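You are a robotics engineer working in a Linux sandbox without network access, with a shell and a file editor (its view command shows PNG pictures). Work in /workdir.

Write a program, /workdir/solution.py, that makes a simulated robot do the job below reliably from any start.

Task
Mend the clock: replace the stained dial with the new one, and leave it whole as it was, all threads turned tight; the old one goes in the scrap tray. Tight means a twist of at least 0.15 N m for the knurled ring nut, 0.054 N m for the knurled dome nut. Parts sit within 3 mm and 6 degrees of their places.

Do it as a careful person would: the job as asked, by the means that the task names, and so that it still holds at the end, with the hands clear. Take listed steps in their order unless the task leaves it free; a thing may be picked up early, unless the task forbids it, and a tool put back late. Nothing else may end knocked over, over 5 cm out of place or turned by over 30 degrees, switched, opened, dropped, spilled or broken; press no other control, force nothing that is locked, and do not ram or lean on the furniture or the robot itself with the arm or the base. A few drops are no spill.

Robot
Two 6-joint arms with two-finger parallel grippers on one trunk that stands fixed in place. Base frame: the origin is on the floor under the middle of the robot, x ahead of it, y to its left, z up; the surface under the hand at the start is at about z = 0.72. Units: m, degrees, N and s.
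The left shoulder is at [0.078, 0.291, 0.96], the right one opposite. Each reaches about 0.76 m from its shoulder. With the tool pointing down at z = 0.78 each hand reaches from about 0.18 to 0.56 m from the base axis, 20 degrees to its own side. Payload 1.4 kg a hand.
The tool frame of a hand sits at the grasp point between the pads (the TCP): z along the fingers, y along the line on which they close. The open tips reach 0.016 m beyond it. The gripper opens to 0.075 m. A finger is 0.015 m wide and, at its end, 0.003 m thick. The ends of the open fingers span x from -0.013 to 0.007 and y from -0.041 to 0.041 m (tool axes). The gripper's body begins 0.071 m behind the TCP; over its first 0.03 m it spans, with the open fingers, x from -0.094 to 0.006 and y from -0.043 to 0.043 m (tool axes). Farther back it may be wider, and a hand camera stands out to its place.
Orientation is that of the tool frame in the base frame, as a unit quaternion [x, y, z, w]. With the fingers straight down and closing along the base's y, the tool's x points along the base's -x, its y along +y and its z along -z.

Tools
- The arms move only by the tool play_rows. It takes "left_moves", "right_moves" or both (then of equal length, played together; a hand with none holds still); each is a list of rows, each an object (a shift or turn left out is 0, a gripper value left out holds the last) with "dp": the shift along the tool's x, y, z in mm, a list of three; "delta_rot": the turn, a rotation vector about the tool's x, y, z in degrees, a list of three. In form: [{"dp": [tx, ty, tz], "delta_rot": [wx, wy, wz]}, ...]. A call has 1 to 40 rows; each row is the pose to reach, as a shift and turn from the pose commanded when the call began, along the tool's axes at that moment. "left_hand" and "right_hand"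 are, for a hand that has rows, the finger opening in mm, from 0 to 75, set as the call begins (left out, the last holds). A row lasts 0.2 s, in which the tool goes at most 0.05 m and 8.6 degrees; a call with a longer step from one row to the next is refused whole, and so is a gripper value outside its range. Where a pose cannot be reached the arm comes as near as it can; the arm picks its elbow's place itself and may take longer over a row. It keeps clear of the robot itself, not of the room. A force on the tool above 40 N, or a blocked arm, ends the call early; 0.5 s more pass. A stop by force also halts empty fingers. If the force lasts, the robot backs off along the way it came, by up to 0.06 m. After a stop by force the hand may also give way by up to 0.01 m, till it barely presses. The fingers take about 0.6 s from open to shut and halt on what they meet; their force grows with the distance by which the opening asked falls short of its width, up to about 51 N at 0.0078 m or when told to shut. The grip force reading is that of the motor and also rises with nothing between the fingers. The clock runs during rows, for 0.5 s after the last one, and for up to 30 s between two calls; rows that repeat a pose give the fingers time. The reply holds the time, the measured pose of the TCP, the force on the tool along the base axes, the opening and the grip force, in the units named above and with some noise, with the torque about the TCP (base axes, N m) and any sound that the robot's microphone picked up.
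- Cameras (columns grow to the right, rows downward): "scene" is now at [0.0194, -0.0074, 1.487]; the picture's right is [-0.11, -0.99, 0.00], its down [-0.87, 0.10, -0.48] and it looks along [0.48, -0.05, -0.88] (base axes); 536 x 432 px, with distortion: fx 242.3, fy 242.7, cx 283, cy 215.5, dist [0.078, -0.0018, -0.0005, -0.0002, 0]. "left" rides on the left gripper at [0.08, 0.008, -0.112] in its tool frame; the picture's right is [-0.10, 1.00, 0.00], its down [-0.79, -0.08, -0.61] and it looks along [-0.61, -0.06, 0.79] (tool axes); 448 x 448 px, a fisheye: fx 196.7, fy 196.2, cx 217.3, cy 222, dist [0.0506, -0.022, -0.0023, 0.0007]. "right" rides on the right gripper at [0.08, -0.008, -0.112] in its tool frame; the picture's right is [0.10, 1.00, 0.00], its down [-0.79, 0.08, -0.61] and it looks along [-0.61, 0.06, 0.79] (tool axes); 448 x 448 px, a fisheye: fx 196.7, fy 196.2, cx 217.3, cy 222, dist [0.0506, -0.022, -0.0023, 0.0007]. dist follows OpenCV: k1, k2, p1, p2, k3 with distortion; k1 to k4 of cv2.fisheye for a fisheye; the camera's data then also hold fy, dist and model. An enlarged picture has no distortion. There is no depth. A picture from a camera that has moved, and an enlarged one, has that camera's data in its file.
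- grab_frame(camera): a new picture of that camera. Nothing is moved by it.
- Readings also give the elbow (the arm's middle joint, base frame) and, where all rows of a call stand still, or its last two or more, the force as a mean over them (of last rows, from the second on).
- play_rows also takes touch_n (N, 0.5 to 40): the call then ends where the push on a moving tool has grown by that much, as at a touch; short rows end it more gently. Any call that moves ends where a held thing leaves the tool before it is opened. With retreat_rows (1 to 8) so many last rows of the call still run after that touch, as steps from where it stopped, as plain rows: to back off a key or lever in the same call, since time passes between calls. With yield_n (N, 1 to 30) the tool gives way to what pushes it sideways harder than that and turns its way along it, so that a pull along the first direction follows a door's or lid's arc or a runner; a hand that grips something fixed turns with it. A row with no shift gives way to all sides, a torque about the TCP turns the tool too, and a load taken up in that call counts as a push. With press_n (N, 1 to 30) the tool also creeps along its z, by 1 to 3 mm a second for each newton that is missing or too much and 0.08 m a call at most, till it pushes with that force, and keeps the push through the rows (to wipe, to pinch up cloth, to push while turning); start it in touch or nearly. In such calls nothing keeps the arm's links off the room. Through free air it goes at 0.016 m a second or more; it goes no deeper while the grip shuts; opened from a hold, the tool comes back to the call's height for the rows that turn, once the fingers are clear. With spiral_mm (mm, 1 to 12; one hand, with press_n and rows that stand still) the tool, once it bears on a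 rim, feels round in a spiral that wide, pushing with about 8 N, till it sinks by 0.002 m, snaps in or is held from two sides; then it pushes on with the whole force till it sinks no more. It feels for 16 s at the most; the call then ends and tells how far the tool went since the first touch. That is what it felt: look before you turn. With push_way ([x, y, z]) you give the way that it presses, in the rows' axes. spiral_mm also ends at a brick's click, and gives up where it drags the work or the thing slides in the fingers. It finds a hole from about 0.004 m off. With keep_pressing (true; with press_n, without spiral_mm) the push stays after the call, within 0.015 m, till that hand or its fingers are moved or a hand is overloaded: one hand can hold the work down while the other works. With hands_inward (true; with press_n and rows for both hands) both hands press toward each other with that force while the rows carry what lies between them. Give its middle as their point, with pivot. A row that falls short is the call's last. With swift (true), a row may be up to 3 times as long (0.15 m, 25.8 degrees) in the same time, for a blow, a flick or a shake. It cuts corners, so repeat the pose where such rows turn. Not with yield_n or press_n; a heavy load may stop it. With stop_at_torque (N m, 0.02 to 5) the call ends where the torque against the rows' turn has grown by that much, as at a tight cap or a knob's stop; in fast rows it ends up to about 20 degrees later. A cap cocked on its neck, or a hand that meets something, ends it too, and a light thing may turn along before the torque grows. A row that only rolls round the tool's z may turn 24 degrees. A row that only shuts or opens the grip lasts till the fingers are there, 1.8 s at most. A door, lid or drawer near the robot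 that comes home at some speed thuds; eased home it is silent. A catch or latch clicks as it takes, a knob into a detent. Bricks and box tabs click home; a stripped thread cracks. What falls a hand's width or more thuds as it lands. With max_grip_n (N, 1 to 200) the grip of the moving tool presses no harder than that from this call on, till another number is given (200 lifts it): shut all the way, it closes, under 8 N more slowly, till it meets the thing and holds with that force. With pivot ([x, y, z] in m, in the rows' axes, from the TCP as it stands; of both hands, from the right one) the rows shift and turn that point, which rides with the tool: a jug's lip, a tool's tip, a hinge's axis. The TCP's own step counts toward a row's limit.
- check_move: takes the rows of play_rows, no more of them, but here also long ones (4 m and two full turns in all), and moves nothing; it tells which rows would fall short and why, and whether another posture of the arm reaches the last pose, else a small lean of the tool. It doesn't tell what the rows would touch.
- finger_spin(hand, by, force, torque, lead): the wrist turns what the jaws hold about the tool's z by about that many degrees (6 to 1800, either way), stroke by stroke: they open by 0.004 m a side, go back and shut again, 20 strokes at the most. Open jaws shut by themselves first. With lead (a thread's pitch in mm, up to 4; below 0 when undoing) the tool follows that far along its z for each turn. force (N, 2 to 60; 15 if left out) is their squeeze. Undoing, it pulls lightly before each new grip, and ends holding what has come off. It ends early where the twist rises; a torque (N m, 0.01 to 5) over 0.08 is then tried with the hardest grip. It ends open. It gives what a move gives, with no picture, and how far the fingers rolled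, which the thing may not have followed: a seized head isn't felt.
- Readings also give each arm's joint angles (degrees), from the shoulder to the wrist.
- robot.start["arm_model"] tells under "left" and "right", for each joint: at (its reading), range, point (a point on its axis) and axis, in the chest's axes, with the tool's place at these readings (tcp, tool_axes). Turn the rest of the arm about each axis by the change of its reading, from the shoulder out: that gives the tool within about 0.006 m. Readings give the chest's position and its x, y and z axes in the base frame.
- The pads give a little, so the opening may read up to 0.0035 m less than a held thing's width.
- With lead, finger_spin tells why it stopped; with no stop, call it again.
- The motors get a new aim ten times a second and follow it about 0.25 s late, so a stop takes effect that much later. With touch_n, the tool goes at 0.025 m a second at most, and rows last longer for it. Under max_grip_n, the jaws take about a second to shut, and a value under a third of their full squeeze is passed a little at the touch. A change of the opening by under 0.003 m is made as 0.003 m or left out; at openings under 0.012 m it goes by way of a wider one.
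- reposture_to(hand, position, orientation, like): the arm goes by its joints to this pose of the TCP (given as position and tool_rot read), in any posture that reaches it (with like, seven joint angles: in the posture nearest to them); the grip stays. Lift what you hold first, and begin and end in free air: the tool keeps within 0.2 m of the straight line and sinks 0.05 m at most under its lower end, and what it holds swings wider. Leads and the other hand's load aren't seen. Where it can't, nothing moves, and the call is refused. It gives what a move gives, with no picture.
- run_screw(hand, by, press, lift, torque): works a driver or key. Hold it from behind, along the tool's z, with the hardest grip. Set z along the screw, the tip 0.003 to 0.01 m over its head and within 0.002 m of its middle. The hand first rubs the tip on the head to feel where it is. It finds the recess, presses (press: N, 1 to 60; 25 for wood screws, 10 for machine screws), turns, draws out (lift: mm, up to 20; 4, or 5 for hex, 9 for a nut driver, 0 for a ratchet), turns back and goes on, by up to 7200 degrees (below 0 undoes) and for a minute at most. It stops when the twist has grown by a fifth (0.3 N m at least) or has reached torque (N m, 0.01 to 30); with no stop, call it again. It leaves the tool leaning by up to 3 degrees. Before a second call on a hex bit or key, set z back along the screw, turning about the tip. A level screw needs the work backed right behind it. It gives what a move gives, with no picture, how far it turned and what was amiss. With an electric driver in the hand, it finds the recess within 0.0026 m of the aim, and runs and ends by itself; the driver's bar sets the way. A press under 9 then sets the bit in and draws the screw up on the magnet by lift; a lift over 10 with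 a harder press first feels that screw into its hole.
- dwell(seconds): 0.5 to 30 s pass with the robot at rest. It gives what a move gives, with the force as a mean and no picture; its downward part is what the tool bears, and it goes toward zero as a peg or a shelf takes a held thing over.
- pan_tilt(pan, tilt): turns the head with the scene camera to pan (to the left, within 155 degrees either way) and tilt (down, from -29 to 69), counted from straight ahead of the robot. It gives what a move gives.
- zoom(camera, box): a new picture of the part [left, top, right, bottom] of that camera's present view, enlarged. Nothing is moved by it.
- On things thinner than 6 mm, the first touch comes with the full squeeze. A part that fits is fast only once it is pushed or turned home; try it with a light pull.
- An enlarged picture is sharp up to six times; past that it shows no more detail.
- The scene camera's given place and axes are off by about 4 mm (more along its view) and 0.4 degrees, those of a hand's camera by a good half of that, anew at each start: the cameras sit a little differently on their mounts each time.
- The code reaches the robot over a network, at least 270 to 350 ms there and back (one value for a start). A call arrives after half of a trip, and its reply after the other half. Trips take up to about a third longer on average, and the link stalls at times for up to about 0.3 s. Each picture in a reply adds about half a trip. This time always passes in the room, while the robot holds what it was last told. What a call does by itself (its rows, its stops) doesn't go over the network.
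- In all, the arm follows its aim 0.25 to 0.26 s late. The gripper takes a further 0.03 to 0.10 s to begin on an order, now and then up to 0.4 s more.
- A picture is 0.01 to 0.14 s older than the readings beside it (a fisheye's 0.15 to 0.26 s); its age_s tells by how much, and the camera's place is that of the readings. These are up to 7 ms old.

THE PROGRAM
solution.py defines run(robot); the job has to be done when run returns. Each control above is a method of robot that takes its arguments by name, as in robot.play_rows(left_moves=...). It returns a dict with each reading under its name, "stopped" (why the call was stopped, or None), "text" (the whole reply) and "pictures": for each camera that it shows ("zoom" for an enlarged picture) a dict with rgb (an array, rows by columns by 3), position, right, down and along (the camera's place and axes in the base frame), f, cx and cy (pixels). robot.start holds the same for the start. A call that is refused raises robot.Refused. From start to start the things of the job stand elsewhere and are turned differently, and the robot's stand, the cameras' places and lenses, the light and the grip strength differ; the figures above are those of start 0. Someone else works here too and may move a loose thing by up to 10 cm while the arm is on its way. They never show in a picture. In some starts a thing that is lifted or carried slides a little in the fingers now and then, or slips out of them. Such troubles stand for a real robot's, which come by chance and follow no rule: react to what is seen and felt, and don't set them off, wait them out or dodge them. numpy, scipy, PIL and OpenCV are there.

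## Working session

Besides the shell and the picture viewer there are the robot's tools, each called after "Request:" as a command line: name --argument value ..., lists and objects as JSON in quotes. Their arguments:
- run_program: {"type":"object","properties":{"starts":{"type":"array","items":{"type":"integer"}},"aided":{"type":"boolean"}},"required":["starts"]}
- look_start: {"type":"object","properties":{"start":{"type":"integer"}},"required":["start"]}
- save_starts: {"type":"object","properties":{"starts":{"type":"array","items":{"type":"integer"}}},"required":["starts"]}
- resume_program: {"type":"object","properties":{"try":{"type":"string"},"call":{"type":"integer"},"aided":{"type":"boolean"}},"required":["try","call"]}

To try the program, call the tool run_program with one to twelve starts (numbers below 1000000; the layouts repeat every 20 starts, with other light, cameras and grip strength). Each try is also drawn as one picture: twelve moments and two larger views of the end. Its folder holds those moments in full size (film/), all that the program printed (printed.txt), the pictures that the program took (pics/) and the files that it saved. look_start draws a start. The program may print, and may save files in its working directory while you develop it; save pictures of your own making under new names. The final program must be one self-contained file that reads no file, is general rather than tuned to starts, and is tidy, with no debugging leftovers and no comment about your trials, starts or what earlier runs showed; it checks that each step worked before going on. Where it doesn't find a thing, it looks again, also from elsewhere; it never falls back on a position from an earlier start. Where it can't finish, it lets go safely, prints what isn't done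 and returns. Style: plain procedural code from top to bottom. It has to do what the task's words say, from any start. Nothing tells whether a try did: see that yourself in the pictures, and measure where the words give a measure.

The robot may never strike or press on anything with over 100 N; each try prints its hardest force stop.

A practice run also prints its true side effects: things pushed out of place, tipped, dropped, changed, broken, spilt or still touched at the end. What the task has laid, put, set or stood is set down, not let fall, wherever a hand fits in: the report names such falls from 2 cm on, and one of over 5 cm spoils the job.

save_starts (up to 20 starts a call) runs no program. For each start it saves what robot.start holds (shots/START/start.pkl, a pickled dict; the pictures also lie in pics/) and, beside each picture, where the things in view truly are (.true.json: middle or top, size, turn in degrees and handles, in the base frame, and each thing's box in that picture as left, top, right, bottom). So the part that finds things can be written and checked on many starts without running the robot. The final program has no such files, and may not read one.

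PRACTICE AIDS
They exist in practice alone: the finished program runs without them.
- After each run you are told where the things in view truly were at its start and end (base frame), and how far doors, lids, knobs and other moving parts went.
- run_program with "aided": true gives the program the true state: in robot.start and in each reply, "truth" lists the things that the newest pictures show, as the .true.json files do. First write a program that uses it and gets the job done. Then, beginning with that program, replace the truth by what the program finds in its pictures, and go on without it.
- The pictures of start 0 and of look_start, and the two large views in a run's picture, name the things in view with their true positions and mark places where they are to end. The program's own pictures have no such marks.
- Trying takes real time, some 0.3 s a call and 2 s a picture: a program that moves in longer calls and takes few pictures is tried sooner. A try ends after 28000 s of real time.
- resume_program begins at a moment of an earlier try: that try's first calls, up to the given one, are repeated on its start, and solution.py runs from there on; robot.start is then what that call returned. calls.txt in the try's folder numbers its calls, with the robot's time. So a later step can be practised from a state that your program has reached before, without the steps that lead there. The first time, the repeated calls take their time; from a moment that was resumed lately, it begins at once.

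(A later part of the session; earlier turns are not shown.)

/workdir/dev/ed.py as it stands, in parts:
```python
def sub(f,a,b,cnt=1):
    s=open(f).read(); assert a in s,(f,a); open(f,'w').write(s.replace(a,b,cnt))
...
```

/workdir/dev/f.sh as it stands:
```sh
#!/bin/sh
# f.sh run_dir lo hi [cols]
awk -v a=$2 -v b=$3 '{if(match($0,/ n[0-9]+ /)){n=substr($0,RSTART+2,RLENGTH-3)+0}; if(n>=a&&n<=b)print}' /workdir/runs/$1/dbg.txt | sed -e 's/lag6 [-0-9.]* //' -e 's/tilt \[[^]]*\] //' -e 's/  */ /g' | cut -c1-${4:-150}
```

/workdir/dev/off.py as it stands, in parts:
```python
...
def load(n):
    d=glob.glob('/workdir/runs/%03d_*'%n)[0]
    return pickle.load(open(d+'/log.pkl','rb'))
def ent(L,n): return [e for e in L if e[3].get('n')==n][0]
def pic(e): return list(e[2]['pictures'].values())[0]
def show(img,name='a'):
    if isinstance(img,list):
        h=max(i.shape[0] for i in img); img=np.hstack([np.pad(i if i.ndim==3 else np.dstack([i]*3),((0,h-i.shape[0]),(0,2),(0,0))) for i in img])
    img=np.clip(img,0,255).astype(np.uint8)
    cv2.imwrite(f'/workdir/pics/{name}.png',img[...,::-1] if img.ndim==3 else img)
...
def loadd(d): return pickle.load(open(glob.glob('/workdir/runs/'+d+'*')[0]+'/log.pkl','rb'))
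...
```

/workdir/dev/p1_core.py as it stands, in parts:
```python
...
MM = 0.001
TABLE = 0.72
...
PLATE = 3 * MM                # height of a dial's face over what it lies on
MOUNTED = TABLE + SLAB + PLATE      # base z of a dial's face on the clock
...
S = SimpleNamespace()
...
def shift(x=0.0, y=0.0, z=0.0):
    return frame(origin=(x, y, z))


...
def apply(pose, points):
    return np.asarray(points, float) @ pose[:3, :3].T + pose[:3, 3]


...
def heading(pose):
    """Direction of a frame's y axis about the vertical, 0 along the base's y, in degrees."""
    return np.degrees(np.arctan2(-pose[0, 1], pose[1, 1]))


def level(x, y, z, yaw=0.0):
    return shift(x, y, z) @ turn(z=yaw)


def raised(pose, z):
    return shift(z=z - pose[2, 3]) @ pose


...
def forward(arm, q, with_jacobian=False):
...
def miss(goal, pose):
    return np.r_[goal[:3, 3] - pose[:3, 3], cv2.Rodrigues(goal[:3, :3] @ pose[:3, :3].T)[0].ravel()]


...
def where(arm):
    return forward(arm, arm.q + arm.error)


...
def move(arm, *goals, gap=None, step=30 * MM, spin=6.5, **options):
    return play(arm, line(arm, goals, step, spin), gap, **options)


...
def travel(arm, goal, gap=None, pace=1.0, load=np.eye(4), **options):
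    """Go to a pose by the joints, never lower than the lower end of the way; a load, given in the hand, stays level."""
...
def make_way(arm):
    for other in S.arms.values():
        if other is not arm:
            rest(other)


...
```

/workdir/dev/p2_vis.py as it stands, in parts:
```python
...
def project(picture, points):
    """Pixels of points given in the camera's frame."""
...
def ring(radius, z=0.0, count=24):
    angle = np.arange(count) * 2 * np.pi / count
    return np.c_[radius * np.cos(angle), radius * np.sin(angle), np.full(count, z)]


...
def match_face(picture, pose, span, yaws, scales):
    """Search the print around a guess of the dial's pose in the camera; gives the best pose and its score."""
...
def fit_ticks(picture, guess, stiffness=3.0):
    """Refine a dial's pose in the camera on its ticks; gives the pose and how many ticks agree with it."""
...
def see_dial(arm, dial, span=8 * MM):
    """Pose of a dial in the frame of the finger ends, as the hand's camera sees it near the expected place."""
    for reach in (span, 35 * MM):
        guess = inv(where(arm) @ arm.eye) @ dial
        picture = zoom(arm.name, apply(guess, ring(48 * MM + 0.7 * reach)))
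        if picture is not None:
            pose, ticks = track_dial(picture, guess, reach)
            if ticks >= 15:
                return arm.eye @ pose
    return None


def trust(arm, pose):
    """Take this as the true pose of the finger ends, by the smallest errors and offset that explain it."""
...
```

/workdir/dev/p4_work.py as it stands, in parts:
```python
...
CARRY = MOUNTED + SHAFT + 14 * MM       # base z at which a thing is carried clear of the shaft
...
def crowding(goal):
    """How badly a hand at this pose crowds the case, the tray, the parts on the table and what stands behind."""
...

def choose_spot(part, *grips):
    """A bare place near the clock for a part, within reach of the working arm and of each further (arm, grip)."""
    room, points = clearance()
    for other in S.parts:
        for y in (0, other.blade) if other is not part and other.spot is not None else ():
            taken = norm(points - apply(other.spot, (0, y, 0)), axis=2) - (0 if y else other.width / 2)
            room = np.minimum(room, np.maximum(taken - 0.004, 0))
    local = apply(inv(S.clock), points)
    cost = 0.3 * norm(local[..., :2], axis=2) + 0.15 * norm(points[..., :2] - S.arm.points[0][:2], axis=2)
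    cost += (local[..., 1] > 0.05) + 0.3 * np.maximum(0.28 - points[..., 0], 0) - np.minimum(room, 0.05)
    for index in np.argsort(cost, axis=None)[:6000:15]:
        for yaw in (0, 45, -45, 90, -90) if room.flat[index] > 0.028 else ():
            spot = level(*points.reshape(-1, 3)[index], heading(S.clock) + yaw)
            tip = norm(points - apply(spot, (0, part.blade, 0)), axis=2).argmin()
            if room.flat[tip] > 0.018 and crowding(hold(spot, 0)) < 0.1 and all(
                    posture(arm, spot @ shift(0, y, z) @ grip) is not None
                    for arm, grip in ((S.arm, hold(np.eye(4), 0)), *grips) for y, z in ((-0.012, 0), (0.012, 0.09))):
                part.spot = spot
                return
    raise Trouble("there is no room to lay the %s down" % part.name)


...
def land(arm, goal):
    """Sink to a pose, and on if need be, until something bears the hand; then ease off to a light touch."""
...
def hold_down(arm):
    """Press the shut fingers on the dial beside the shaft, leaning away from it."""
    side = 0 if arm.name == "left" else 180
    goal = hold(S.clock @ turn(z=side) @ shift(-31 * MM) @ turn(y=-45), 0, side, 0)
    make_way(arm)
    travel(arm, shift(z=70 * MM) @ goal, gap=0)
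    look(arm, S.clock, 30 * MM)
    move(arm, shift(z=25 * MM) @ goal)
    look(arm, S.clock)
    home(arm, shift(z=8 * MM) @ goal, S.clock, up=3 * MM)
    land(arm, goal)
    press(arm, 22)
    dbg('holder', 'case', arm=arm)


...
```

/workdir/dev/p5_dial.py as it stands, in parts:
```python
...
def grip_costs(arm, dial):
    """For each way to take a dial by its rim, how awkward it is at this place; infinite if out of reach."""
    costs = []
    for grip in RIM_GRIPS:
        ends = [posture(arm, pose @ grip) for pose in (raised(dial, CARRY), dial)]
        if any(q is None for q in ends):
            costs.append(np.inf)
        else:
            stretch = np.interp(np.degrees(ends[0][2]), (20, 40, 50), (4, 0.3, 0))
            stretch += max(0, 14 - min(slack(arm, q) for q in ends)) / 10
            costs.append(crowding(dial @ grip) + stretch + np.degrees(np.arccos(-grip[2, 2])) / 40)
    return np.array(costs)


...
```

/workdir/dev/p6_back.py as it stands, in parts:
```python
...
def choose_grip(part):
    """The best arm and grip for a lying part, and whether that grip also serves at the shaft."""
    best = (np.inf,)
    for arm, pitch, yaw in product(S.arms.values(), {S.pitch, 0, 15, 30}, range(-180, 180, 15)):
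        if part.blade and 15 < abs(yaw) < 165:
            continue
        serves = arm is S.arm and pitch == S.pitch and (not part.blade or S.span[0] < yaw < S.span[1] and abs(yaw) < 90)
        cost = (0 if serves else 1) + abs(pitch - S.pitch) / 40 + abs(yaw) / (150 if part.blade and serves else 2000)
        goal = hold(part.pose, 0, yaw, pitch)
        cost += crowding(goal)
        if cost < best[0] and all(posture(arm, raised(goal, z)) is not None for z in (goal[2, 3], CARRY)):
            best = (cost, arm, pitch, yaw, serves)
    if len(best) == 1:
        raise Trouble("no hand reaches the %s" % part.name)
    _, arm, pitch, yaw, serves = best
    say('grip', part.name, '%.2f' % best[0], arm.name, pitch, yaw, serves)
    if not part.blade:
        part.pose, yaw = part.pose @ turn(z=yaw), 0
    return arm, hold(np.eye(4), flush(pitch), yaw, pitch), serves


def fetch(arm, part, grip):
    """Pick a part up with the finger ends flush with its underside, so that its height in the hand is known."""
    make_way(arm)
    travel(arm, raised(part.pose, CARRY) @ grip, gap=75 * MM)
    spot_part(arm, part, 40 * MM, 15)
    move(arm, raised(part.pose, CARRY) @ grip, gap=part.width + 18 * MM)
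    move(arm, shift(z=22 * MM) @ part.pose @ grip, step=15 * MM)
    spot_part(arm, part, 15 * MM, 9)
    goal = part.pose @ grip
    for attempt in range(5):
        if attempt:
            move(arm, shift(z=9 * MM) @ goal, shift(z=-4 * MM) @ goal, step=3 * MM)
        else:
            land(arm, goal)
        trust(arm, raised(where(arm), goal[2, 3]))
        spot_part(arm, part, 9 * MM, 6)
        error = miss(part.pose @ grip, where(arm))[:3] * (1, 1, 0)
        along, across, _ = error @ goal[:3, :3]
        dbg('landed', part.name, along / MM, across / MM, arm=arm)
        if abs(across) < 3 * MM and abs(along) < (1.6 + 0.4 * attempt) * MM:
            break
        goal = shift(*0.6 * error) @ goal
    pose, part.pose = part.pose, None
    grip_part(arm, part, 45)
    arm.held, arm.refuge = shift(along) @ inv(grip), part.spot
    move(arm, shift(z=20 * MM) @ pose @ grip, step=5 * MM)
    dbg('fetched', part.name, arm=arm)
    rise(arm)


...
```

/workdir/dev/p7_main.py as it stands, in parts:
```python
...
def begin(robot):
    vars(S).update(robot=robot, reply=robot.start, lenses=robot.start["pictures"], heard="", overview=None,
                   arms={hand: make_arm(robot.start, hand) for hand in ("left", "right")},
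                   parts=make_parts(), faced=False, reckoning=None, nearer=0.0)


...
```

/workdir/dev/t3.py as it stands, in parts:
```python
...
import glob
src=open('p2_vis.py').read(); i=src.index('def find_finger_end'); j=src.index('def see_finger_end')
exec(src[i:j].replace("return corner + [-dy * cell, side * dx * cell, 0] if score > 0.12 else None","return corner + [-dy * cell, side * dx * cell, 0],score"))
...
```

Request:
run_program --starts '[17,34,20,35,13,30,23,8]' --aided true

```text
start 17: the program ran to its end; ended at 73 s after 36 calls; force stops 0; side effects: none; picture: runs/035_start17/film.png
truly, at the start (base frame, m): new dial middle [0.553, 0.216, 0.727], turned 87.0 degrees; knurled ring nut middle [0.47, 0.06, 0.757], turned -90.0 degrees; stained dial middle [0.47, 0.06, 0.757], turned -90.0 degrees; scrap tray top [0.54, -0.2, 0.724], turned -90.0 degrees; onyx clock case middle [0.464, 0.06, 0.752], turned -90.0 degrees; scrap tray middle [0.54, -0.2, 0.734], turned -90.0 degrees; round gem middle [0.47, -0.41, 0.726], turned -90.0 degrees
truly, at the end (base frame, m): new dial middle [0.553, 0.216, 0.727], turned 87.0 degrees; knurled ring nut middle [0.47, 0.06, 0.757], turned -90.0 degrees; hour hand middle [0.482, 0.06, 0.765], turned -90.0 degrees; minute hand middle [0.489, 0.06, 0.774], turned -90.0 degrees; knurled dome nut middle [0.47, 0.06, 0.784], turned -90.0 degrees; stained dial middle [0.47, 0.06, 0.757], turned -90.0 degrees; scrap tray top [0.54, -0.2, 0.724], turned -90.0 degrees; onyx clock case middle [0.464, 0.06, 0.752], turned -90.0 degrees; rose attar vial middle [0.46, 0.545, 0.75], turned -78.0 degrees; scrap tray middle [0.54, -0.2, 0.734], turned -90.0 degrees; khus attar vial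 middle [0.41, 0.625, 0.75], turned -55.0 degrees; jasmine attar vial middle [0.54, 0.625, 0.75], turned -110.0 degrees; leaflet middle [0.839, 0.11, 0.853], turned -95.0 degrees
12 nearer -2.2 [-7.15 13.94] [-7.11 15.59]

start 34: the program ran to its end; ended at 55 s after 28 calls; force stops 0; side effects: none; picture: runs/035_start34/film.png
truly, at the start (base frame, m): new dial middle [0.615, 0.016, 0.727], turned -5.0 degrees; knurled ring nut middle [0.47, -0.14, 0.757], turned -90.0 degrees; stained dial middle [0.47, -0.14, 0.757], turned -90.0 degrees; scrap tray top [0.54, -0.4, 0.724], turned -90.0 degrees; onyx clock case middle [0.464, -0.14, 0.752], turned -90.0 degrees; scrap tray middle [0.54, -0.4, 0.734], turned -90.0 degrees; round gem middle [0.47, -0.61, 0.726], turned -90.0 degrees; rose attar vial middle [0.46, 0.345, 0.75], turned -78.0 degrees; drop gem middle [0.398, -0.679, 0.726], turned 60.0 degrees; small round gem middle [0.47, -0.68, 0.726], turned -90.0 degrees
truly, at the end (base frame, m): new dial middle [0.615, 0.016, 0.727], turned -5.0 degrees; knurled ring nut middle [0.47, -0.14, 0.757], turned -90.0 degrees; hour hand middle [0.482, -0.14, 0.765], turned -90.0 degrees; minute hand middle [0.489, -0.14, 0.774], turned -90.0 degrees; knurled dome nut middle [0.47, -0.14, 0.784], turned -90.0 degrees; stained dial middle [0.47, -0.14, 0.757], turned -90.0 degrees; scrap tray top [0.54, -0.4, 0.724], turned -90.0 degrees; onyx clock case middle [0.464, -0.14, 0.752], turned -90.0 degrees; scrap tray middle [0.54, -0.4, 0.734], turned -90.0 degrees; round gem middle [0.47, -0.61, 0.726], turned -90.0 degrees; drop gem middle [0.398, -0.679, 0.726], turned 60.0 degrees; leaflet middle [0.812, -0.172, 0.853], turned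 -96.0 degrees; small round gem middle [0.47, -0.68, 0.726], turned -90.0 degrees; square gem middle [0.54, -0.68, 0.726], turned -110.0 degrees
8 nearer 17.4 [ 4.97 -4.1 ] [ 6.04 -3.67]

start 20: the program ran to its end; ended at 76 s after 36 calls; force stops 0; side effects: none; picture: runs/035_start20/film.png
truly, at the start (base frame, m): new dial middle [0.619, 0.126, 0.727], turned -58.0 degrees; knurled ring nut middle [0.481, 0.028, 0.757], turned -135.0 degrees; stained dial middle [0.481, 0.028, 0.757], turned -135.0 degrees; scrap tray top [0.346, -0.205, 0.724], turned -135.0 degrees; scrap tray middle [0.346, -0.205, 0.734], turned -135.0 degrees; onyx clock case middle [0.477, 0.032, 0.752], turned -135.0 degrees; round gem middle [0.148, -0.304, 0.726], turned -135.0 degrees; square gem middle [0.148, -0.403, 0.726], turned -155.0 degrees
truly, at the end (base frame, m): new dial middle [0.619, 0.126, 0.727], turned -58.0 degrees; knurled ring nut middle [0.481, 0.028, 0.757], turned -135.0 degrees; hour hand middle [0.489, 0.02, 0.765], turned -135.0 degrees; minute hand middle [0.494, 0.015, 0.774], turned -135.0 degrees; knurled dome nut middle [0.481, 0.028, 0.784], turned -135.0 degrees; stained dial middle [0.481, 0.028, 0.757], turned -135.0 degrees; scrap tray top [0.346, -0.205, 0.724], turned -135.0 degrees; onyx clock case middle [0.477, 0.032, 0.752], turned -135.0 degrees; scrap tray middle [0.346, -0.205, 0.734], turned -135.0 degrees; leaflet middle [0.743, -0.093, 0.853], turned -135.0 degrees
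12 nearer 4.9 [1.32 5.47] [1.6  4.63]

start 35: the program ran to its end; ended at 74 s after 37 calls; force stops 0; side effects: none; picture: runs/035_start35/film.png
truly, at the start (base frame, m): new dial middle [0.518, 0.187, 0.727], turned 176.0 degrees; knurled ring nut middle [0.42, -0.04, 0.757], turned -90.0 degrees; hour hand middle [0.432, -0.04, 0.765], turned -90.0 degrees; minute hand middle [0.439, -0.04, 0.774], turned -90.0 degrees; knurled dome nut middle [0.42, -0.04, 0.784], turned -90.0 degrees; stained dial middle [0.42, -0.04, 0.757], turned -90.0 degrees; scrap tray top [0.49, -0.3, 0.724], turned -90.0 degrees; onyx clock case middle [0.414, -0.04, 0.752], turned -90.0 degrees; scrap tray middle [0.49, -0.3, 0.734], turned -90.0 degrees; rose attar vial middle [0.41, 0.445, 0.75], turned -78.0 degrees; khus attar vial middle [0.36, 0.525, 0.75], turned -55.0 degrees; jasmine attar vial middle [0.49, 0.525, 0.75], turned -110.0 degrees
truly, at the end (base frame, m): new dial middle [0.518, 0.187, 0.727], turned 176.0 degrees; knurled ring nut middle [0.42, -0.04, 0.757], turned -90.0 degrees; hour hand middle [0.432, -0.04, 0.765], turned -90.0 degrees; minute hand middle [0.439, -0.04, 0.774], turned -90.0 degrees; knurled dome nut middle [0.42, -0.04, 0.784], turned -90.0 degrees; stained dial middle [0.42, -0.04, 0.757], turned -90.0 degrees; scrap tray top [0.49, -0.3, 0.724], turned -90.0 degrees; onyx clock case middle [0.414, -0.04, 0.752], turned -90.0 degrees; rose attar vial middle [0.41, 0.445, 0.75], turned -78.0 degrees; round gem middle [0.42, -0.51, 0.726], turned -90.0 degrees; drop gem middle [0.348, -0.579, 0.726], turned 60.0 degrees; small round gem middle [0.42, -0.58, 0.726], turned -90.0 degrees; scrap tray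 middle [0.49, -0.3, 0.734], turned -90.0 degrees; jasmine attar vial middle [0.49, 0.525, 0.75], turned -110.0 degrees; square gem middle [0.49, -0.58, 0.726], turned -110.0 degrees; khus attar vial middle [0.36, 0.525, 0.75], turned -55.0 degrees
12 nearer 2.1 [-4.22  4.68] [-4.44  4.8 ]

start 13: the program ran to its end; ended at 72 s after 36 calls; force stops 0; side effects: none; picture: runs/035_start13/film.png
truly, at the start (base frame, m): new dial middle [0.459, 0.29, 0.727], turned 125.0 degrees; knurled ring nut middle [0.42, -0.04, 0.757], turned -90.0 degrees; hour hand middle [0.432, -0.04, 0.765], turned -90.0 degrees; minute hand middle [0.439, -0.04, 0.774], turned -90.0 degrees; knurled dome nut middle [0.42, -0.04, 0.784], turned -90.0 degrees; stained dial middle [0.42, -0.04, 0.757], turned -90.0 degrees; scrap tray top [0.49, -0.3, 0.724], turned -90.0 degrees; onyx clock case middle [0.414, -0.04, 0.752], turned -90.0 degrees; scrap tray middle [0.49, -0.3, 0.734], turned -90.0 degrees; round gem middle [0.42, -0.51, 0.726], turned -90.0 degrees; rose attar vial middle [0.41, 0.445, 0.75], turned -78.0 degrees; drop gem middle [0.348, -0.579, 0.726], turned 60.0 degrees; leaflet middle [0.739, -0.128, 0.853], turned -101.0 degrees; small round gem middle [0.42, -0.58, 0.726], turned -90.0 degrees
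truly, at the end (base frame, m): new dial middle [0.459, 0.29, 0.727], turned 125.0 degrees; knurled ring nut middle [0.42, -0.04, 0.757], turned -90.0 degrees; hour hand middle [0.432, -0.04, 0.765], turned -90.0 degrees; minute hand middle [0.439, -0.04, 0.774], turned -90.0 degrees; knurled dome nut middle [0.42, -0.04, 0.784], turned -90.0 degrees; stained dial middle [0.42, -0.04, 0.757], turned -90.0 degrees; scrap tray top [0.49, -0.3, 0.724], turned -90.0 degrees; rose attar vial middle [0.41, 0.445, 0.75], turned -78.0 degrees; round gem middle [0.42, -0.51, 0.726], turned -90.0 degrees; drop gem middle [0.348, -0.579, 0.726], turned 60.0 degrees; khus attar vial middle [0.36, 0.525, 0.75], turned -55.0 degrees; jasmine attar vial middle [0.49, 0.525, 0.75], turned -110.0 degrees; onyx clock case middle [0.414, -0.04, 0.752], turned -90.0 degrees; small round gem middle [0.42, -0.58, 0.726], turned -90.0 degrees; scrap tray middle [0.49, -0.3, 0.734], turned -90.0 degrees; square gem middle [0.49, -0.58, 0.726], turned -110.0 degrees
12 nearer 1.7 [0.03 5.28] [0.68 6.75]

start 30: the program ran to its end; ended at 70 s after 36 calls; force stops 0; side effects: none; picture: runs/035_start30/film.png
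truly, at the start (base frame, m): new dial middle [0.602, 0.169, 0.727], turned 18.0 degrees; knurled ring nut middle [0.481, 0.028, 0.757], turned -135.0 degrees; minute hand middle [0.494, 0.015, 0.774], turned -135.0 degrees; knurled dome nut middle [0.481, 0.028, 0.784], turned -135.0 degrees; stained dial middle [0.481, 0.028, 0.757], turned -135.0 degrees; scrap tray top [0.346, -0.205, 0.724], turned -135.0 degrees; scrap tray middle [0.346, -0.205, 0.734], turned -135.0 degrees; onyx clock case middle [0.477, 0.032, 0.752], turned -135.0 degrees; round gem middle [0.148, -0.304, 0.726], turned -135.0 degrees; square gem middle [0.148, -0.403, 0.726], turned -155.0 degrees; leaflet middle [0.658, -0.258, 0.853], turned -146.0 degrees
truly, at the end (base frame, m): new dial middle [0.602, 0.169, 0.727], turned 18.0 degrees; knurled ring nut middle [0.481, 0.028, 0.757], turned -135.0 degrees; hour hand middle [0.489, 0.02, 0.765], turned -135.0 degrees; minute hand middle [0.494, 0.015, 0.774], turned -135.0 degrees; knurled dome nut middle [0.481, 0.028, 0.784], turned -135.0 degrees; stained dial middle [0.481, 0.028, 0.757], turned -135.0 degrees; scrap tray top [0.346, -0.205, 0.724], turned -135.0 degrees; onyx clock case middle [0.477, 0.032, 0.752], turned -135.0 degrees; scrap tray middle [0.346, -0.205, 0.734], turned -135.0 degrees; leaflet middle [0.658, -0.258, 0.853], turned -146.0 degrees
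12 nearer 5.7 [-1.47 -2.89] [-1.71 -3.41]

start 23: the program ran to its end; ended at 69 s after 36 calls; force stops 0; side effects: none; picture: runs/035_start23/film.png
truly, at the start (base frame, m): new dial middle [0.397, 0.371, 0.727], turned -177.0 degrees; knurled ring nut middle [0.47, 0.06, 0.757], turned -90.0 degrees; knurled dome nut middle [0.47, 0.06, 0.784], turned -90.0 degrees; stained dial middle [0.47, 0.06, 0.757], turned -90.0 degrees; scrap tray top [0.54, -0.2, 0.724], turned -90.0 degrees; onyx clock case middle [0.464, 0.06, 0.752], turned -90.0 degrees; scrap tray middle [0.54, -0.2, 0.734], turned -90.0 degrees; round gem middle [0.47, -0.41, 0.726], turned -90.0 degrees; rose attar vial middle [0.46, 0.545, 0.75], turned -78.0 degrees
truly, at the end (base frame, m): new dial middle [0.397, 0.371, 0.727], turned -177.0 degrees; knurled ring nut middle [0.47, 0.06, 0.757], turned -90.0 degrees; hour hand middle [0.482, 0.06, 0.765], turned -90.0 degrees; minute hand middle [0.489, 0.06, 0.774], turned -90.0 degrees; knurled dome nut middle [0.47, 0.06, 0.784], turned -90.0 degrees; stained dial middle [0.47, 0.06, 0.757], turned -90.0 degrees; scrap tray top [0.54, -0.2, 0.724], turned -90.0 degrees; onyx clock case middle [0.464, 0.06, 0.752], turned -90.0 degrees; scrap tray middle [0.54, -0.2, 0.734], turned -90.0 degrees; rose attar vial middle [0.46, 0.545, 0.75], turned -78.0 degrees; khus attar vial middle [0.41, 0.625, 0.75], turned -55.0 degrees; leaflet middle [0.826, 0.133, 0.853], turned -91.0 degrees; jasmine attar vial middle [0.54, 0.625, 0.75], turned -110.0 degrees; round gem middle [0.47, -0.41, 0.726], turned -90.0 degrees
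12 nearer 1.9 [ 0.31 -2.51] [-1.17 -3.  ]

start 8: the program ran to its end; ended at 74 s after 36 calls; force stops 0; side effects: none; picture: runs/035_start8/film.png
truly, at the start (base frame, m): new dial middle [0.533, 0.198, 0.727], turned 11.0 degrees; knurled ring nut middle [0.42, -0.04, 0.757], turned -90.0 degrees; hour hand middle [0.432, -0.04, 0.765], turned -90.0 degrees; minute hand middle [0.439, -0.04, 0.774], turned -90.0 degrees; knurled dome nut middle [0.42, -0.04, 0.784], turned -90.0 degrees; stained dial middle [0.42, -0.04, 0.757], turned -90.0 degrees; scrap tray top [0.49, -0.3, 0.724], turned -90.0 degrees; scrap tray middle [0.49, -0.3, 0.734], turned -90.0 degrees; onyx clock case middle [0.414, -0.04, 0.752], turned -90.0 degrees; round gem middle [0.42, -0.51, 0.726], turned -90.0 degrees; drop gem middle [0.348, -0.579, 0.726], turned 60.0 degrees; small round gem middle [0.42, -0.58, 0.726], turned -90.0 degrees; square gem middle [0.49, -0.58, 0.726], turned -110.0 degrees
truly, at the end (base frame, m): new dial middle [0.533, 0.198, 0.727], turned 11.0 degrees; knurled ring nut middle [0.42, -0.04, 0.757], turned -90.0 degrees; hour hand middle [0.432, -0.04, 0.765], turned -90.0 degrees; minute hand middle [0.439, -0.04, 0.774], turned -90.0 degrees; knurled dome nut middle [0.42, -0.04, 0.784], turned -90.0 degrees; stained dial middle [0.42, -0.04, 0.757], turned -90.0 degrees; scrap tray top [0.49, -0.3, 0.724], turned -90.0 degrees; rose attar vial middle [0.41, 0.445, 0.75], turned -78.0 degrees; round gem middle [0.42, -0.51, 0.726], turned -90.0 degrees; drop gem middle [0.348, -0.579, 0.726], turned 60.0 degrees; jasmine attar vial middle [0.49, 0.525, 0.75], turned -110.0 degrees; small round gem middle [0.42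, -0.58, 0.726], turned -90.0 degrees; scrap tray middle [0.49, -0.3, 0.734], turned -90.0 degrees; onyx clock case middle [0.414, -0.04, 0.752], turned -90.0 degrees; khus attar vial middle [0.36, 0.525, 0.75], turned -55.0 degrees; square gem middle [0.49, -0.58, 0.726], turned -110.0 degrees
12 nearer -9.6 [-5.37  1.89] [-5.78  2.88]
```

```bash
cd /workdir/dev; grep -h "dial n\|unseen" ../runs/035_*/dbg.txt | awk '{print $4,$6}' | sort -n | tr '\n' ';'; cat > a3.py <<'EOF'
from off import *
D=[pickle.load(open(f,'rb')) for f in sorted(glob.glob('/workdir/runs/035_*/data.pkl'))]
for (st,T,data),f in list(zip(D,sorted(glob.glob('/workdir/runs/035_*'))))[:4]:
    vars(S).update(st); print(f[-8:],S.arm.name)
    for an,name,q,seen in data:
        a=S.arms[an]; a.offset=np.zeros(3)
        if a is not S.arm or seen is None: continue
        t=T['stained dial' if name=='clock' else 'new dial']
        dial=level(*t['centre'][:2],MOUNTED if name=='clock' else TABLE+PLATE,t['yaw'])
        P=dial@inv(seen); F=forward(a,q); m=miss(P,F)
        print('  ',name,np.degrees(q).round(0),(m[:3]/MM).round(0),'world',np.degrees(m[3:]).round(1),'tool',np.degrees(m[3:]@F[:3,:3]).round(1),(m[:3]@F[:3,:3]/MM).round(0))
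EOF
python3 a3.py
```

```text
-0.02 0.01;-0.02 0.04;-0.02 0.04;-0.02 0.05;-0.01 0.01;-0.01 0.02;-0.01 0.03;-0.01 0.05; ;0.29 0.36;0.29 0.36;0.30 0.34;0.30 0.34;0.30 0.35;0.30 0.35;0.30 0.35;0.30 0.36;0.30 0.36;0.30 0.36;0.31 0.34;0.31 0.34;0.31 0.35;0.31 0.35;0.31 0.36;0.32 0.36;_start13 right
   clock [33. 55. 59. 66. 90. 33.] [ 4. -8. -1.] world [-2.8  2.5 -2.8] tool [2.8 2.5 2.8] [-4. -8.  1.]
   clock [ 31.  42.  81.  56.  90. 102.] [  3. -11.  -4.] world [-2.7  2.7 -2.8] tool [ 3.5 -1.7  2.8] [-12.  -0.   4.]
   clock [  42.   43.   81.   56.   90. -102.] [  3. -17.  -3.] world [-3.2  1.9 -3.2] tool [-3.7  0.4  3.2] [12. 12.  3.]
   clock [39. 38. 86. 56. 90. 39.] [  4. -11.  -1.] world [-3.2  2.3 -2.8] tool [3.2 2.3 2.8] [ -4. -11.   1.]
   clock [ 34.  36.  90.  54.  90. -12.] [ 2. -8. -0.] world [-2.9  2.5 -2.8] tool [0.2 3.8 2.8] [ 5. -7.  0.]
   clock [42. 47. 71. 63. 90. 86.] [  9. -14.  -3.] world [-3.2  2.  -3.2] tool [ 3.7 -0.8  3.2] [-16.  -4.   4.]
_start17 left
   clock [27. 61. 48. 72. 90. 27.] [-0. -3. -0.] world [-2.  -0.8  1.5] tool [ 2.  -0.8 -1.5] [ 0. -3.  0.]
   clock [  35.   46.   76.   59.   90. -103.] [-3. -0. -1.] world [-2.  -0.2  1.9] tool [-1.6 -1.2 -1.9] [-2. -2.  1.]
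   clock [ 24.  46.  75.  59.  90. 102.] [-0. -0.  2.] world [-1.7 -0.8  1.4] tool [ 1.1  1.5 -1.4] [ 0.  0. -2.]
   clock [32. 41. 82. 58. 90. 32.] [-0. -1. -0.] world [-2.1 -0.7  1.8] tool [ 2.1 -0.7 -1.8] [ 0. -1.  0.]
   clock [35. 49. 66. 65. 90. 80.] [ 1. -0.  1.] world [-1.7 -0.6  1.8] tool [ 1.6  0.8 -1.8] [-1. -1. -1.]
   clock [ 26.  40.  83.  57.  90. -19.] [-2. -3. -0.] world [-2.  -0.6  1.5] tool [ 1.  -1.8 -1.5] [-1. -4.  0.]
   dial [ 2. 41. 86. 29. 89. -2.] [-0. -0.  4.] world [-2.  -1.5  1.1] tool [ 1.3 -1.6 -1.8] [-1. -0. -4.]
   dial [ 13.  45.  76.  63. 113. 100.] [1. 0. 1.] world [-2.  -1.7  2.4] tool [ 0.7  1.9 -2.9] [-1. -1. -1.]
   dial [ 23.  55.  68.  66. 112. -69.] [-2. -1. -4.] world [-2.4 -1.5  2.5] tool [-0.4 -2.3 -2.9] [-3. -2.  4.]
_start20 left
   clock [ 33.  64.  40.  68.  88. -12.] [ 4. -8. -2.] world [-1.8 -3.2  3.1] tool [-1.4 -3.6 -2.9] [-8. -3.  3.]
   clock [  35.   59.   50.   73.   82. -101.] [-1. -6.  0.] world [-1.5 -3.2  3.1] tool [-3.7  1.2 -2.6] [-4.  3.  0.]
   clock [ 30.  59.  51.  73.  98. 105.] [ 2. -8.  0.] world [-1.5 -4.   2.6] tool [ 3.9  0.5 -3.2] [ 7. -4. -1.]
   clock [ 31.  40.  82.  50.  88. -15.] [-2. -8.  3.] world [-1.8 -3.8  3. ] tool [-1.8 -3.9 -2.8] [-4. -7. -2.]
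   clock [38. 44. 75. 55. 95. 38.] [ -2. -10.   2.] world [-2.4 -3.7  3. ] tool [ 2.  -3.7 -3.3] [  1. -10.  -2.]
   clock [ 25.  52.  61.  64.  83. -65.] [-3. -6.  2.] world [-1.2 -3.7  2.7] tool [-4.  -1.2 -2.2] [-7. -3. -1.]
   dial [ 16.  62.  47.  54. 107.  45.] [ 5. -6.  3.] world [-1.7 -4.3  2.3] tool [ 2.4 -2.8 -3.6] [-2. -8. -3.]
   dial [ 19.  52.  68.  36. 117.  45.] [-1. -4.  9.] world [-2.3 -4.8  2.3] tool [ 2.4 -2.8 -4.5] [-3. -3. -9.]
   dial [ 19.  61.  48.  52.  75. -37.] [ 1. -5.  3.] world [-1.4 -2.8  2.6] tool [-2.6 -2.7 -1.7] [-6. -2. -1.]
_start23 left
   clock [28. 67. 36. 77. 90. 28.] [-6.  7. -5.] world [1.9 3.3 1.4] tool [-1.9  3.3 -1.4] [6. 7. 5.]
   clock [  36.   50.   69.   62.   90. -102.] [ 2. 15. -5.] world [2.3 2.8 1.9] tool [ 3.6 -0.5 -1.9] [ 11. -10.   5.]
   clock [ 25.  49.  69.  61.  90. 103.] [ 2. 10. -4.] world [2.  3.  1.6] tool [-3.3 -1.3 -1.6] [-10.   0.   4.]
   clock [33. 44. 75. 60. 90. 33.] [ 4. 12. -2.] world [2.4 2.7 1.9] tool [-2.4  2.7 -1.9] [-4. 12.  2.]
   clock [36. 54. 58. 68. 90. 81.] [ 6. 14. -4.] world [2.7 2.4 1.9] tool [-3.6 -0.2 -1.8] [-14.   5.   4.]
   clock [ 28.  43.  77.  59.  90. -17.] [ 1.  8. -1.] world [1.6 2.8 1.6] tool [ 0.9  3.1 -1.6] [5. 6. 1.]
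   dial [ -19.   18.  121.   48.   67. -107.] [-1. -6. -0.] world [-1.7  3.2  1.4] tool [ 2.4 -1.5 -2.6] [-5. -1.  3.]
   dial [-3. 33. 99. 48. 90.  1.] [-1.  0.  2.] world [-0.7  2.9  1.5] tool [ 0.5  2.9 -1.6] [ 0.  0. -2.]
   dial [-17.  47.  78.  67.  93. -13.] [ 3. -6.  3.] world [-1.4  2.5  1.5] tool [ 1.5  2.6 -1.2] [-2. -6. -3.]
```

```bash
cd /workdir/dev; cat > a4.py <<'EOF'
from off import *
import off
D=[pickle.load(open(f,'rb')) for f in sorted(glob.glob('/workdir/runs/035_*/data.pkl'))]
def ev(doubt):
    E=[]
    for st,T,data in D:
        vars(S).update(st)
        for a in S.arms.values():
            rows=[(q,(S.clock if name=='clock' else S.dial)@inv(seen)) for an,name,q,seen in data if an==a.name and seen is not None]
            for i,(q,P) in enumerate(rows[:3]):
                a.q=q; a.error=np.zeros(6); a.offset=np.zeros(3)
                if doubt is None: m=miss(P,forward(a,q))
                else: off.DOUBT=doubt; trust(a,P)
                for j,(q2,P2) in enumerate(rows):
                    if j!=i: E.append(miss(P2,forward(a,q2+a.error))-(m if doubt is None else 0))
    E=np.array(E)*[1e3,1e3,1e3,57.3,57.3,57.3]
    xy=norm(E[:,:2],axis=1); tl=norm(E[:,3:5],axis=1)
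    return 'xy rms %.1f max %.1f  z rms %.1f max %.1f tilt rms %.2f max %.1f yaw %.2f'%(np.sqrt((xy**2).mean()),xy.max(),E[:,2].std(),abs(E[:,2]).max(),np.sqrt((tl**2).mean()),tl.max(),E[:,5].std())
print('world',ev(None))
for j,w,o,z in ((1,2,1e-4,1e-4),(1,2,8,4),(1,2,20,20),(1,1,8,8),(1,1,20,20),(1,1,50,50),(1,3,20,20),(0.5,2,20,20),(2,1,30,30)):
    print(j,w,o,z,ev(np.r_[np.radians([j,j,j,w,w,w]),o*MM,o*MM,z*MM]))
EOF
python3 a4.py; grep -l unseen ../runs/035_*/dbg.txt; grep -h unseen ../runs/035_*/dbg.txt
```

```text
world xy rms 6.9 max 22.7  z rms 3.1 max 11.1 tilt rms 1.54 max 5.5 yaw 0.59
1 2 0.0001 0.0001 xy rms 7.0 max 29.8  z rms 2.5 max 9.2 tilt rms 0.62 max 2.3 yaw 0.31
1 2 8 4 xy rms 3.8 max 11.8  z rms 1.6 max 6.1 tilt rms 0.54 max 1.5 yaw 0.30
1 2 20 20 xy rms 3.9 max 12.7  z rms 1.7 max 6.2 tilt rms 0.54 max 1.6 yaw 0.30
1 1 8 8 xy rms 4.4 max 13.8  z rms 1.7 max 7.2 tilt rms 0.59 max 1.5 yaw 0.30
1 1 20 20 xy rms 4.7 max 15.0  z rms 1.8 max 7.3 tilt rms 0.62 max 1.5 yaw 0.31
1 1 50 50 xy rms 4.8 max 15.3  z rms 1.8 max 7.3 tilt rms 0.64 max 1.6 yaw 0.31
1 3 20 20 xy rms 3.9 max 13.5  z rms 1.6 max 5.8 tilt rms 0.53 max 1.6 yaw 0.30
0.5 2 20 20 xy rms 4.0 max 15.5  z rms 1.7 max 5.6 tilt rms 0.54 max 1.6 yaw 0.30
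2 1 30 30 xy rms 6.3 max 18.8  z rms 2.0 max 8.1 tilt rms 0.79 max 2.5 yaw 0.32
../runs/035_start35/dbg.txt
unseen 29
```

```bash
cd /workdir/dev; cat > a1.py <<'EOF'
from off import *
L=loadd('035_start35'); ims=[]
for n in (28,29):
    e=ent(L,n); vars(S).update(e[3]); p=pic(e); a=S.arms[e[1]['camera']]
    guess=inv(where(a)@a.eye)@S.clock
    pose,score=match_face(p,guess,0.03,range(-9,10,3),(0.94,0.97,1,1.03,1.06))
    print(score,fit_ticks(p,pose)[1],(inv(guess)@pose)[:3,3]/MM,heading(inv(guess)@pose),inv(guess)[:3,3]/MM)
    im=p['rgb'].copy()
    for P,c in ((guess,(0,255,0)),(pose,(255,0,0))): cv2.polylines(im,[project(p,apply(P,ring(0.047,0,60))).astype(np.int32)],True,c,1)
    ims.append(im)
show(ims)
st,T,data=pickle.load(open('/workdir/runs/035_start35/data.pkl','rb')); vars(S).update(st)
for an,name,q,seen in data:
    if seen is not None and an==a.name: print(miss((S.clock if name=='clock' else S.dial)@inv(seen),forward(a,q))*[1e3,1e3,1e3,57.3,57.3,57.3])
EOF
python3 a1.py
```

```text
0.19760115444660187 0 [-30.51 -13.87   6.5 ] 3.0000000000000004 [-139.06  -45.01  114.87]
0.19399863481521606 0 [-30.51 -13.87   6.5 ] 3.0000000000000004 [-139.06  -45.01  114.87]
[ 5.28 24.24 -7.45  4.18  2.7  -2.96]
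[-3.43 20.32 -5.7   3.11  3.69 -3.17]
[-4.25 11.92 -5.55  1.76  4.33 -3.31]
[ -6.51   7.63 -10.94   1.96   4.63  -3.19]
[-6.35 12.4  -5.26  1.2   5.04 -2.82]
```

View /workdir/pics/a.png

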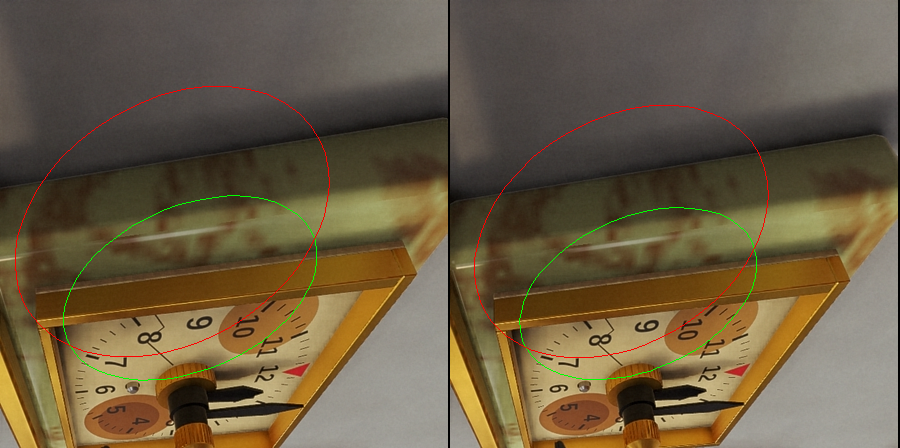

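```bash
cd /workdir; for f in $(grep -l "held thing left" runs/*/dbg.txt); do echo "=== $f"; grep -B4 -A3 "MISHAP.*held thing left" $f | sed -e 's/lag6 [-0-9.]* //' -e 's/tilt \[[^]]*\] //' -e 's/  */ /g' | cut -c1-200 | head -9; done; ls runs/*/dbg.txt | wc -l; grep -l "checkpoint 11" runs/*/dbg.txt | wc -l; cat runs/*/dbg.txt | grep MISHAP | cut -d' ' -f3- | cut -c1-70 | sort | uniq -c | sort -rn | head -30
```

```text
=== runs/030_start12/dbg.txt
turned n185 t430 [1.1 2.2 6.7] gap 22.9 F [1.7, 1.4, -2.3] T 0.06 8 5.4 [0.421, -0.041] yaw 88.0 tilt 0 z 0.758
 look n187 [ 1.28 0.63 -0.82] [-0.13 -0.04 -0.23]
turned n188 t440 [ 1. 1.2 13.5] gap 22.6 F [1.1, 0.6, -1.1] T 0.05 9 8.4 [0.419, -0.041] yaw -55.0 tilt 0 z 0.763
 [191 play_rows] ['stopped in row 10 (right hand): the held thing left the tool; the commanded pose is now the measured one']
MISHAP 191 stopped in row 10 (right hand): the held thing left the tool; the commanded pose is now the measured one
 tile ring nut n198 0.50 [ 0.44 -0.02 0.75]
 tile ring nut n199 0.21 [0.2 0.11 0.72]
 tile ring nut n200 0.50 [0.58 0.15 0.72]
=== runs/030_start15/dbg.txt
 look n301 [ 0.53 -2.44 -1.95] [-0.07 -0.26 0.36]
 look n303 [-0.07 -0.04 -0.64] [ 0.05 0.09 -0.08]
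dial gripped n304 t651 [-218.5 96. -27.3] gap 3.1 F [-3.2, 0.1, 1.3] T 0.01 [0.501, -0.294] yaw -90.0 tilt 0 z 0.724 [0.569, 0.171] yaw 175.0 tilt 0 z 0.72
 [306 play_rows] ['stopped in row 6 (left hand): the held thing left the tool; the commanded pose is now the measured one']
MISHAP 306 stopped in row 6 (left hand): the held thing left the tool; the commanded pose is now the measured one
carry 0.9947545245424856 left [0.05 0. 0. ] [ 0. 0.21 -0.98]
 look n314 [1.51 3.08 2.74] [ 0.02 -0.22 -0.32]
 look n316 [-1.15 0.97 -0.94] [0.07 0.15 0. ]
=== runs/032_start35/dbg.txt
 look n272 [ 0.38 -1.2 -1.87] [-0. -0.02 0.19]
 look n274 [ 0.18 -0.83 -0.51] [-0.01 0.01 0.14]
dial gripped n275 t581 [-230.2 45. -27.2] gap 2.9 F [0.5, -0.5, 0.9] T 0.02 [0.501, -0.296] yaw -180.0 tilt 0 z 0.724 [0.519, 0.186] yaw 176.0 tilt 0 z 0.72
 [277 play_rows] ['stopped in row 8 (left hand): the held thing left the tool; the commanded pose is now the measured one']
MISHAP 277 stopped in row 8 (left hand): the held thing left the tool; the commanded pose is now the measured one
carry 1.1019707963860776 left [-0.05 0. 0. ] [ 0. 0. -1.]
 look n284 [-2.11 5.13 3.62] [-0.26 0.19 -1.12]
 look n286 [ 1.27 0.26 -1.27] [ 0.01 -0.03 0.11]
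55
24
     13 the dome nut is not between the fingers
     12 the hour hand is not where it was
     10 the dial is out of sight
      8 the minute hand is not where it was
      8 the hole does not find the shaft
      7 the hand's camera does not make out its fingers
      3 stopped in row 1 (right hand): the force on the tool passed its limit 
      2 the minute hand is not between the fingers
      2 the left hand does not get to its place
      1 there is no room to lay the hour hand down
      1 the ring nut is not where it was
      1 the dome nut does not sit right in the fingers
      1 stopped in row 8 (left hand): the held thing left the tool; the comman
      1 stopped in row 6 (left hand): the held thing left the tool; the comman
      1 stopped in row 10 (right hand): the held thing left the tool; the comm
      1 a pose is beyond the left arm's reach
```

```bash
cd /workdir; dev/f.sh 030_start12 186 215 170 | head -24; sed -n 186,194p runs/030_start12/calls.txt; sed -n 303,308p runs/030_start15/calls.txt; grep -h "see .* n[0-9]* " runs/03[02]_*/dbg.txt runs/029_*/dbg.txt | wc -l; grep -h "held n" runs/029_*/dbg.txt runs/03[02]_*/dbg.txt | tr -d '[]' | awk '{m=0; for(i=3;i<=8;i++){v=$i<0?-$i:$i; if(v>m)m=v}; if(m>4.5)print}' | head
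```

```text
 look n187 [ 1.28 0.63 -0.82] [-0.13 -0.04 -0.23]
turned n188 t440 [ 1. 1.2 13.5] gap 22.6 F [1.1, 0.6, -1.1] T 0.05 9 8.4 [0.419, -0.041] yaw -55.0 tilt 0 z 0.763
 [191 play_rows] ['stopped in row 10 (right hand): the held thing left the tool; the commanded pose is now the measured one']
MISHAP 191 stopped in row 10 (right hand): the held thing left the tool; the commanded pose is now the measured one
 tile ring nut n198 0.50 [ 0.44 -0.02 0.75]
 tile ring nut n199 0.21 [0.2 0.11 0.72]
 tile ring nut n200 0.50 [0.58 0.15 0.72]
 tile ring nut n201 0.50 [ 0.35 -0.11 0.72]
 tile ring nut n202 0.90 [ 0.42 -0.15 0.72]
 tile ring nut n203 0.22 [ 0.3 -0.15 0.72]
 tile ring nut n204 0.90 [ 0.42 -0.15 0.72]
== checkpoint 5 call 204
## scrap the stained dial
carry 1.7763568394002505e-15 right [0.05 0. 0. ] [ 0. 0. -1.]
 look n208 [-0.84 -2.75 -0.06] [0.23 0.28 0.36]
 look n210 [-0.61 -0.46 -0.11] [-0.07 0.1 0.19]
 look n212 [ 0.1 -0.26 -0.19] [-0.04 -0.13 -0.01]
dial gripped n213 t472 [52.9 -0.6 0.3] gap 2.9 F [1.3, 0.7, 0.5] T 0.03 [0.42, -0.04] yaw -90.0 tilt 0 z 0.75 [0.578, 0.222] yaw 133.0 tilt 0 z 0.72
dial up n215 t476 [53.4 -0.7 43. ] gap 2.9 F [0.0, -1.5, -2.1] T 0.01 [0.42, -0.04] yaw -90.0 tilt 0 z 0.791 [0.578, 0.222] yaw 133.0 tilt 0 z 0.72 [0.415, -0.041] yaw -9
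186 434.6 s play_rows
187 434.9 s zoom
188 440.3 s play_rows
189 441.8 s play_rows
190 443.2 s play_rows
191 446.7 s play_rows
192 448.3 s play_rows
193 450.2 s play_rows
194 453.8 s play_rows
303 648.7 s zoom
304 651.1 s play_rows
305 653.0 s play_rows
306 654.8 s play_rows
307 656.7 s play_rows
308 658.2 s play_rows
512
   held n204 -0.2  0.  -5.3  0.4  1.4 -0. 
```

```bash
cd /workdir/dev; cat > edit.py <<'EOF'
from ed import *
sub('p2_vis.py','for reach in (span, 35 * MM):','for reach in (span, span + 30 * MM):')
sub('p6_back.py','''        if attempt:
            move(arm, shift(z=9 * MM) @ goal, shift(z=-4 * MM) @ goal, step=3 * MM)
        else:
            land(arm, goal)
        trust(arm, raised(where(arm), goal[2, 3]))
''','''        if attempt:
            move(arm, shift(z=9 * MM) @ goal, step=3 * MM)
        land(arm, goal)
        if not attempt or where(arm)[2, 3] < goal[2, 3]:
            trust(arm, raised(where(arm), goal[2, 3]))
''')
sub('p6_back.py','''    make_way(arm)
    travel(arm, raised(part.pose, CARRY) @ grip, gap=75 * MM)
''','''    S.tried.append(part.pose @ grip)
    make_way(arm)
    travel(arm, raised(part.pose, CARRY) @ grip, gap=75 * MM)
''')
sub('p5_dial.py','''    make_way(arm)
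    travel(arm, raised(dial, CARRY) @ grip, gap=22 * MM)
''','''    S.tried.append(dial @ grip)
    make_way(arm)
    travel(arm, raised(dial, CARRY) @ grip, gap=22 * MM)
''')
sub('p4_work.py','''def choose_spot(''','''def retries(goal):
    """How often a grip at about this pose has been tried before."""
    return sum(norm(miss(goal, tried) * (40, 40, 40, 4, 4, 4)) < 1 for tried in S.tried)


def choose_spot(''')
sub('p6_back.py','        cost += crowding(goal)\n','        cost += crowding(goal) + 1.1 * retries(goal)\n')
sub('p5_dial.py','''            costs.append(crowding(dial @ grip) + stretch + np.degrees(np.arccos(-grip[2, 2])) / 40)
''','''            lean = np.degrees(np.arccos(-grip[2, 2]))
            costs.append(crowding(dial @ grip) + 0.5 * retries(dial @ grip) + stretch + lean / 40)
''')
sub('p7_main.py','nearer=0.0)','nearer=0.0, tried=[])')
EOF
python3 edit.py; cat > a1.py <<'EOF'
from off import *
L=loadd('035_start17'); ims=[]
for e in [e for e in L if 'find_dial' in e[4] and e[0]=='zoom'][:1]:
    vars(S).update(L[-1][3]); p=pic(e); im=cv2.resize(p['rgb'],None,fx=2,fy=2,interpolation=cv2.INTER_CUBIC)
    P=inv(S.head)@S.clock
    sq=lambda x0,x1,y0,y1,z: np.array([(x0,y0,z),(x1,y0,z),(x1,y1,z),(x0,y1,z)])*MM
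    for pts,c in ((sq(-76,76,-82,-70,-33),(0,255,0)),(sq(-76,76,-82,-70,3),(255,0,0)),(sq(-76,76,-82,-70,13),(0,0,255)),(sq(-55,55,-55,55,11),(0,0,255))):
        cv2.polylines(im,[(2*project(p,apply(P,pts))+0.5).astype(np.int32)],True,c,1)
    ims.append(im)
show(ims)
EOF
python3 a1.py
```

```text
(no output)
```

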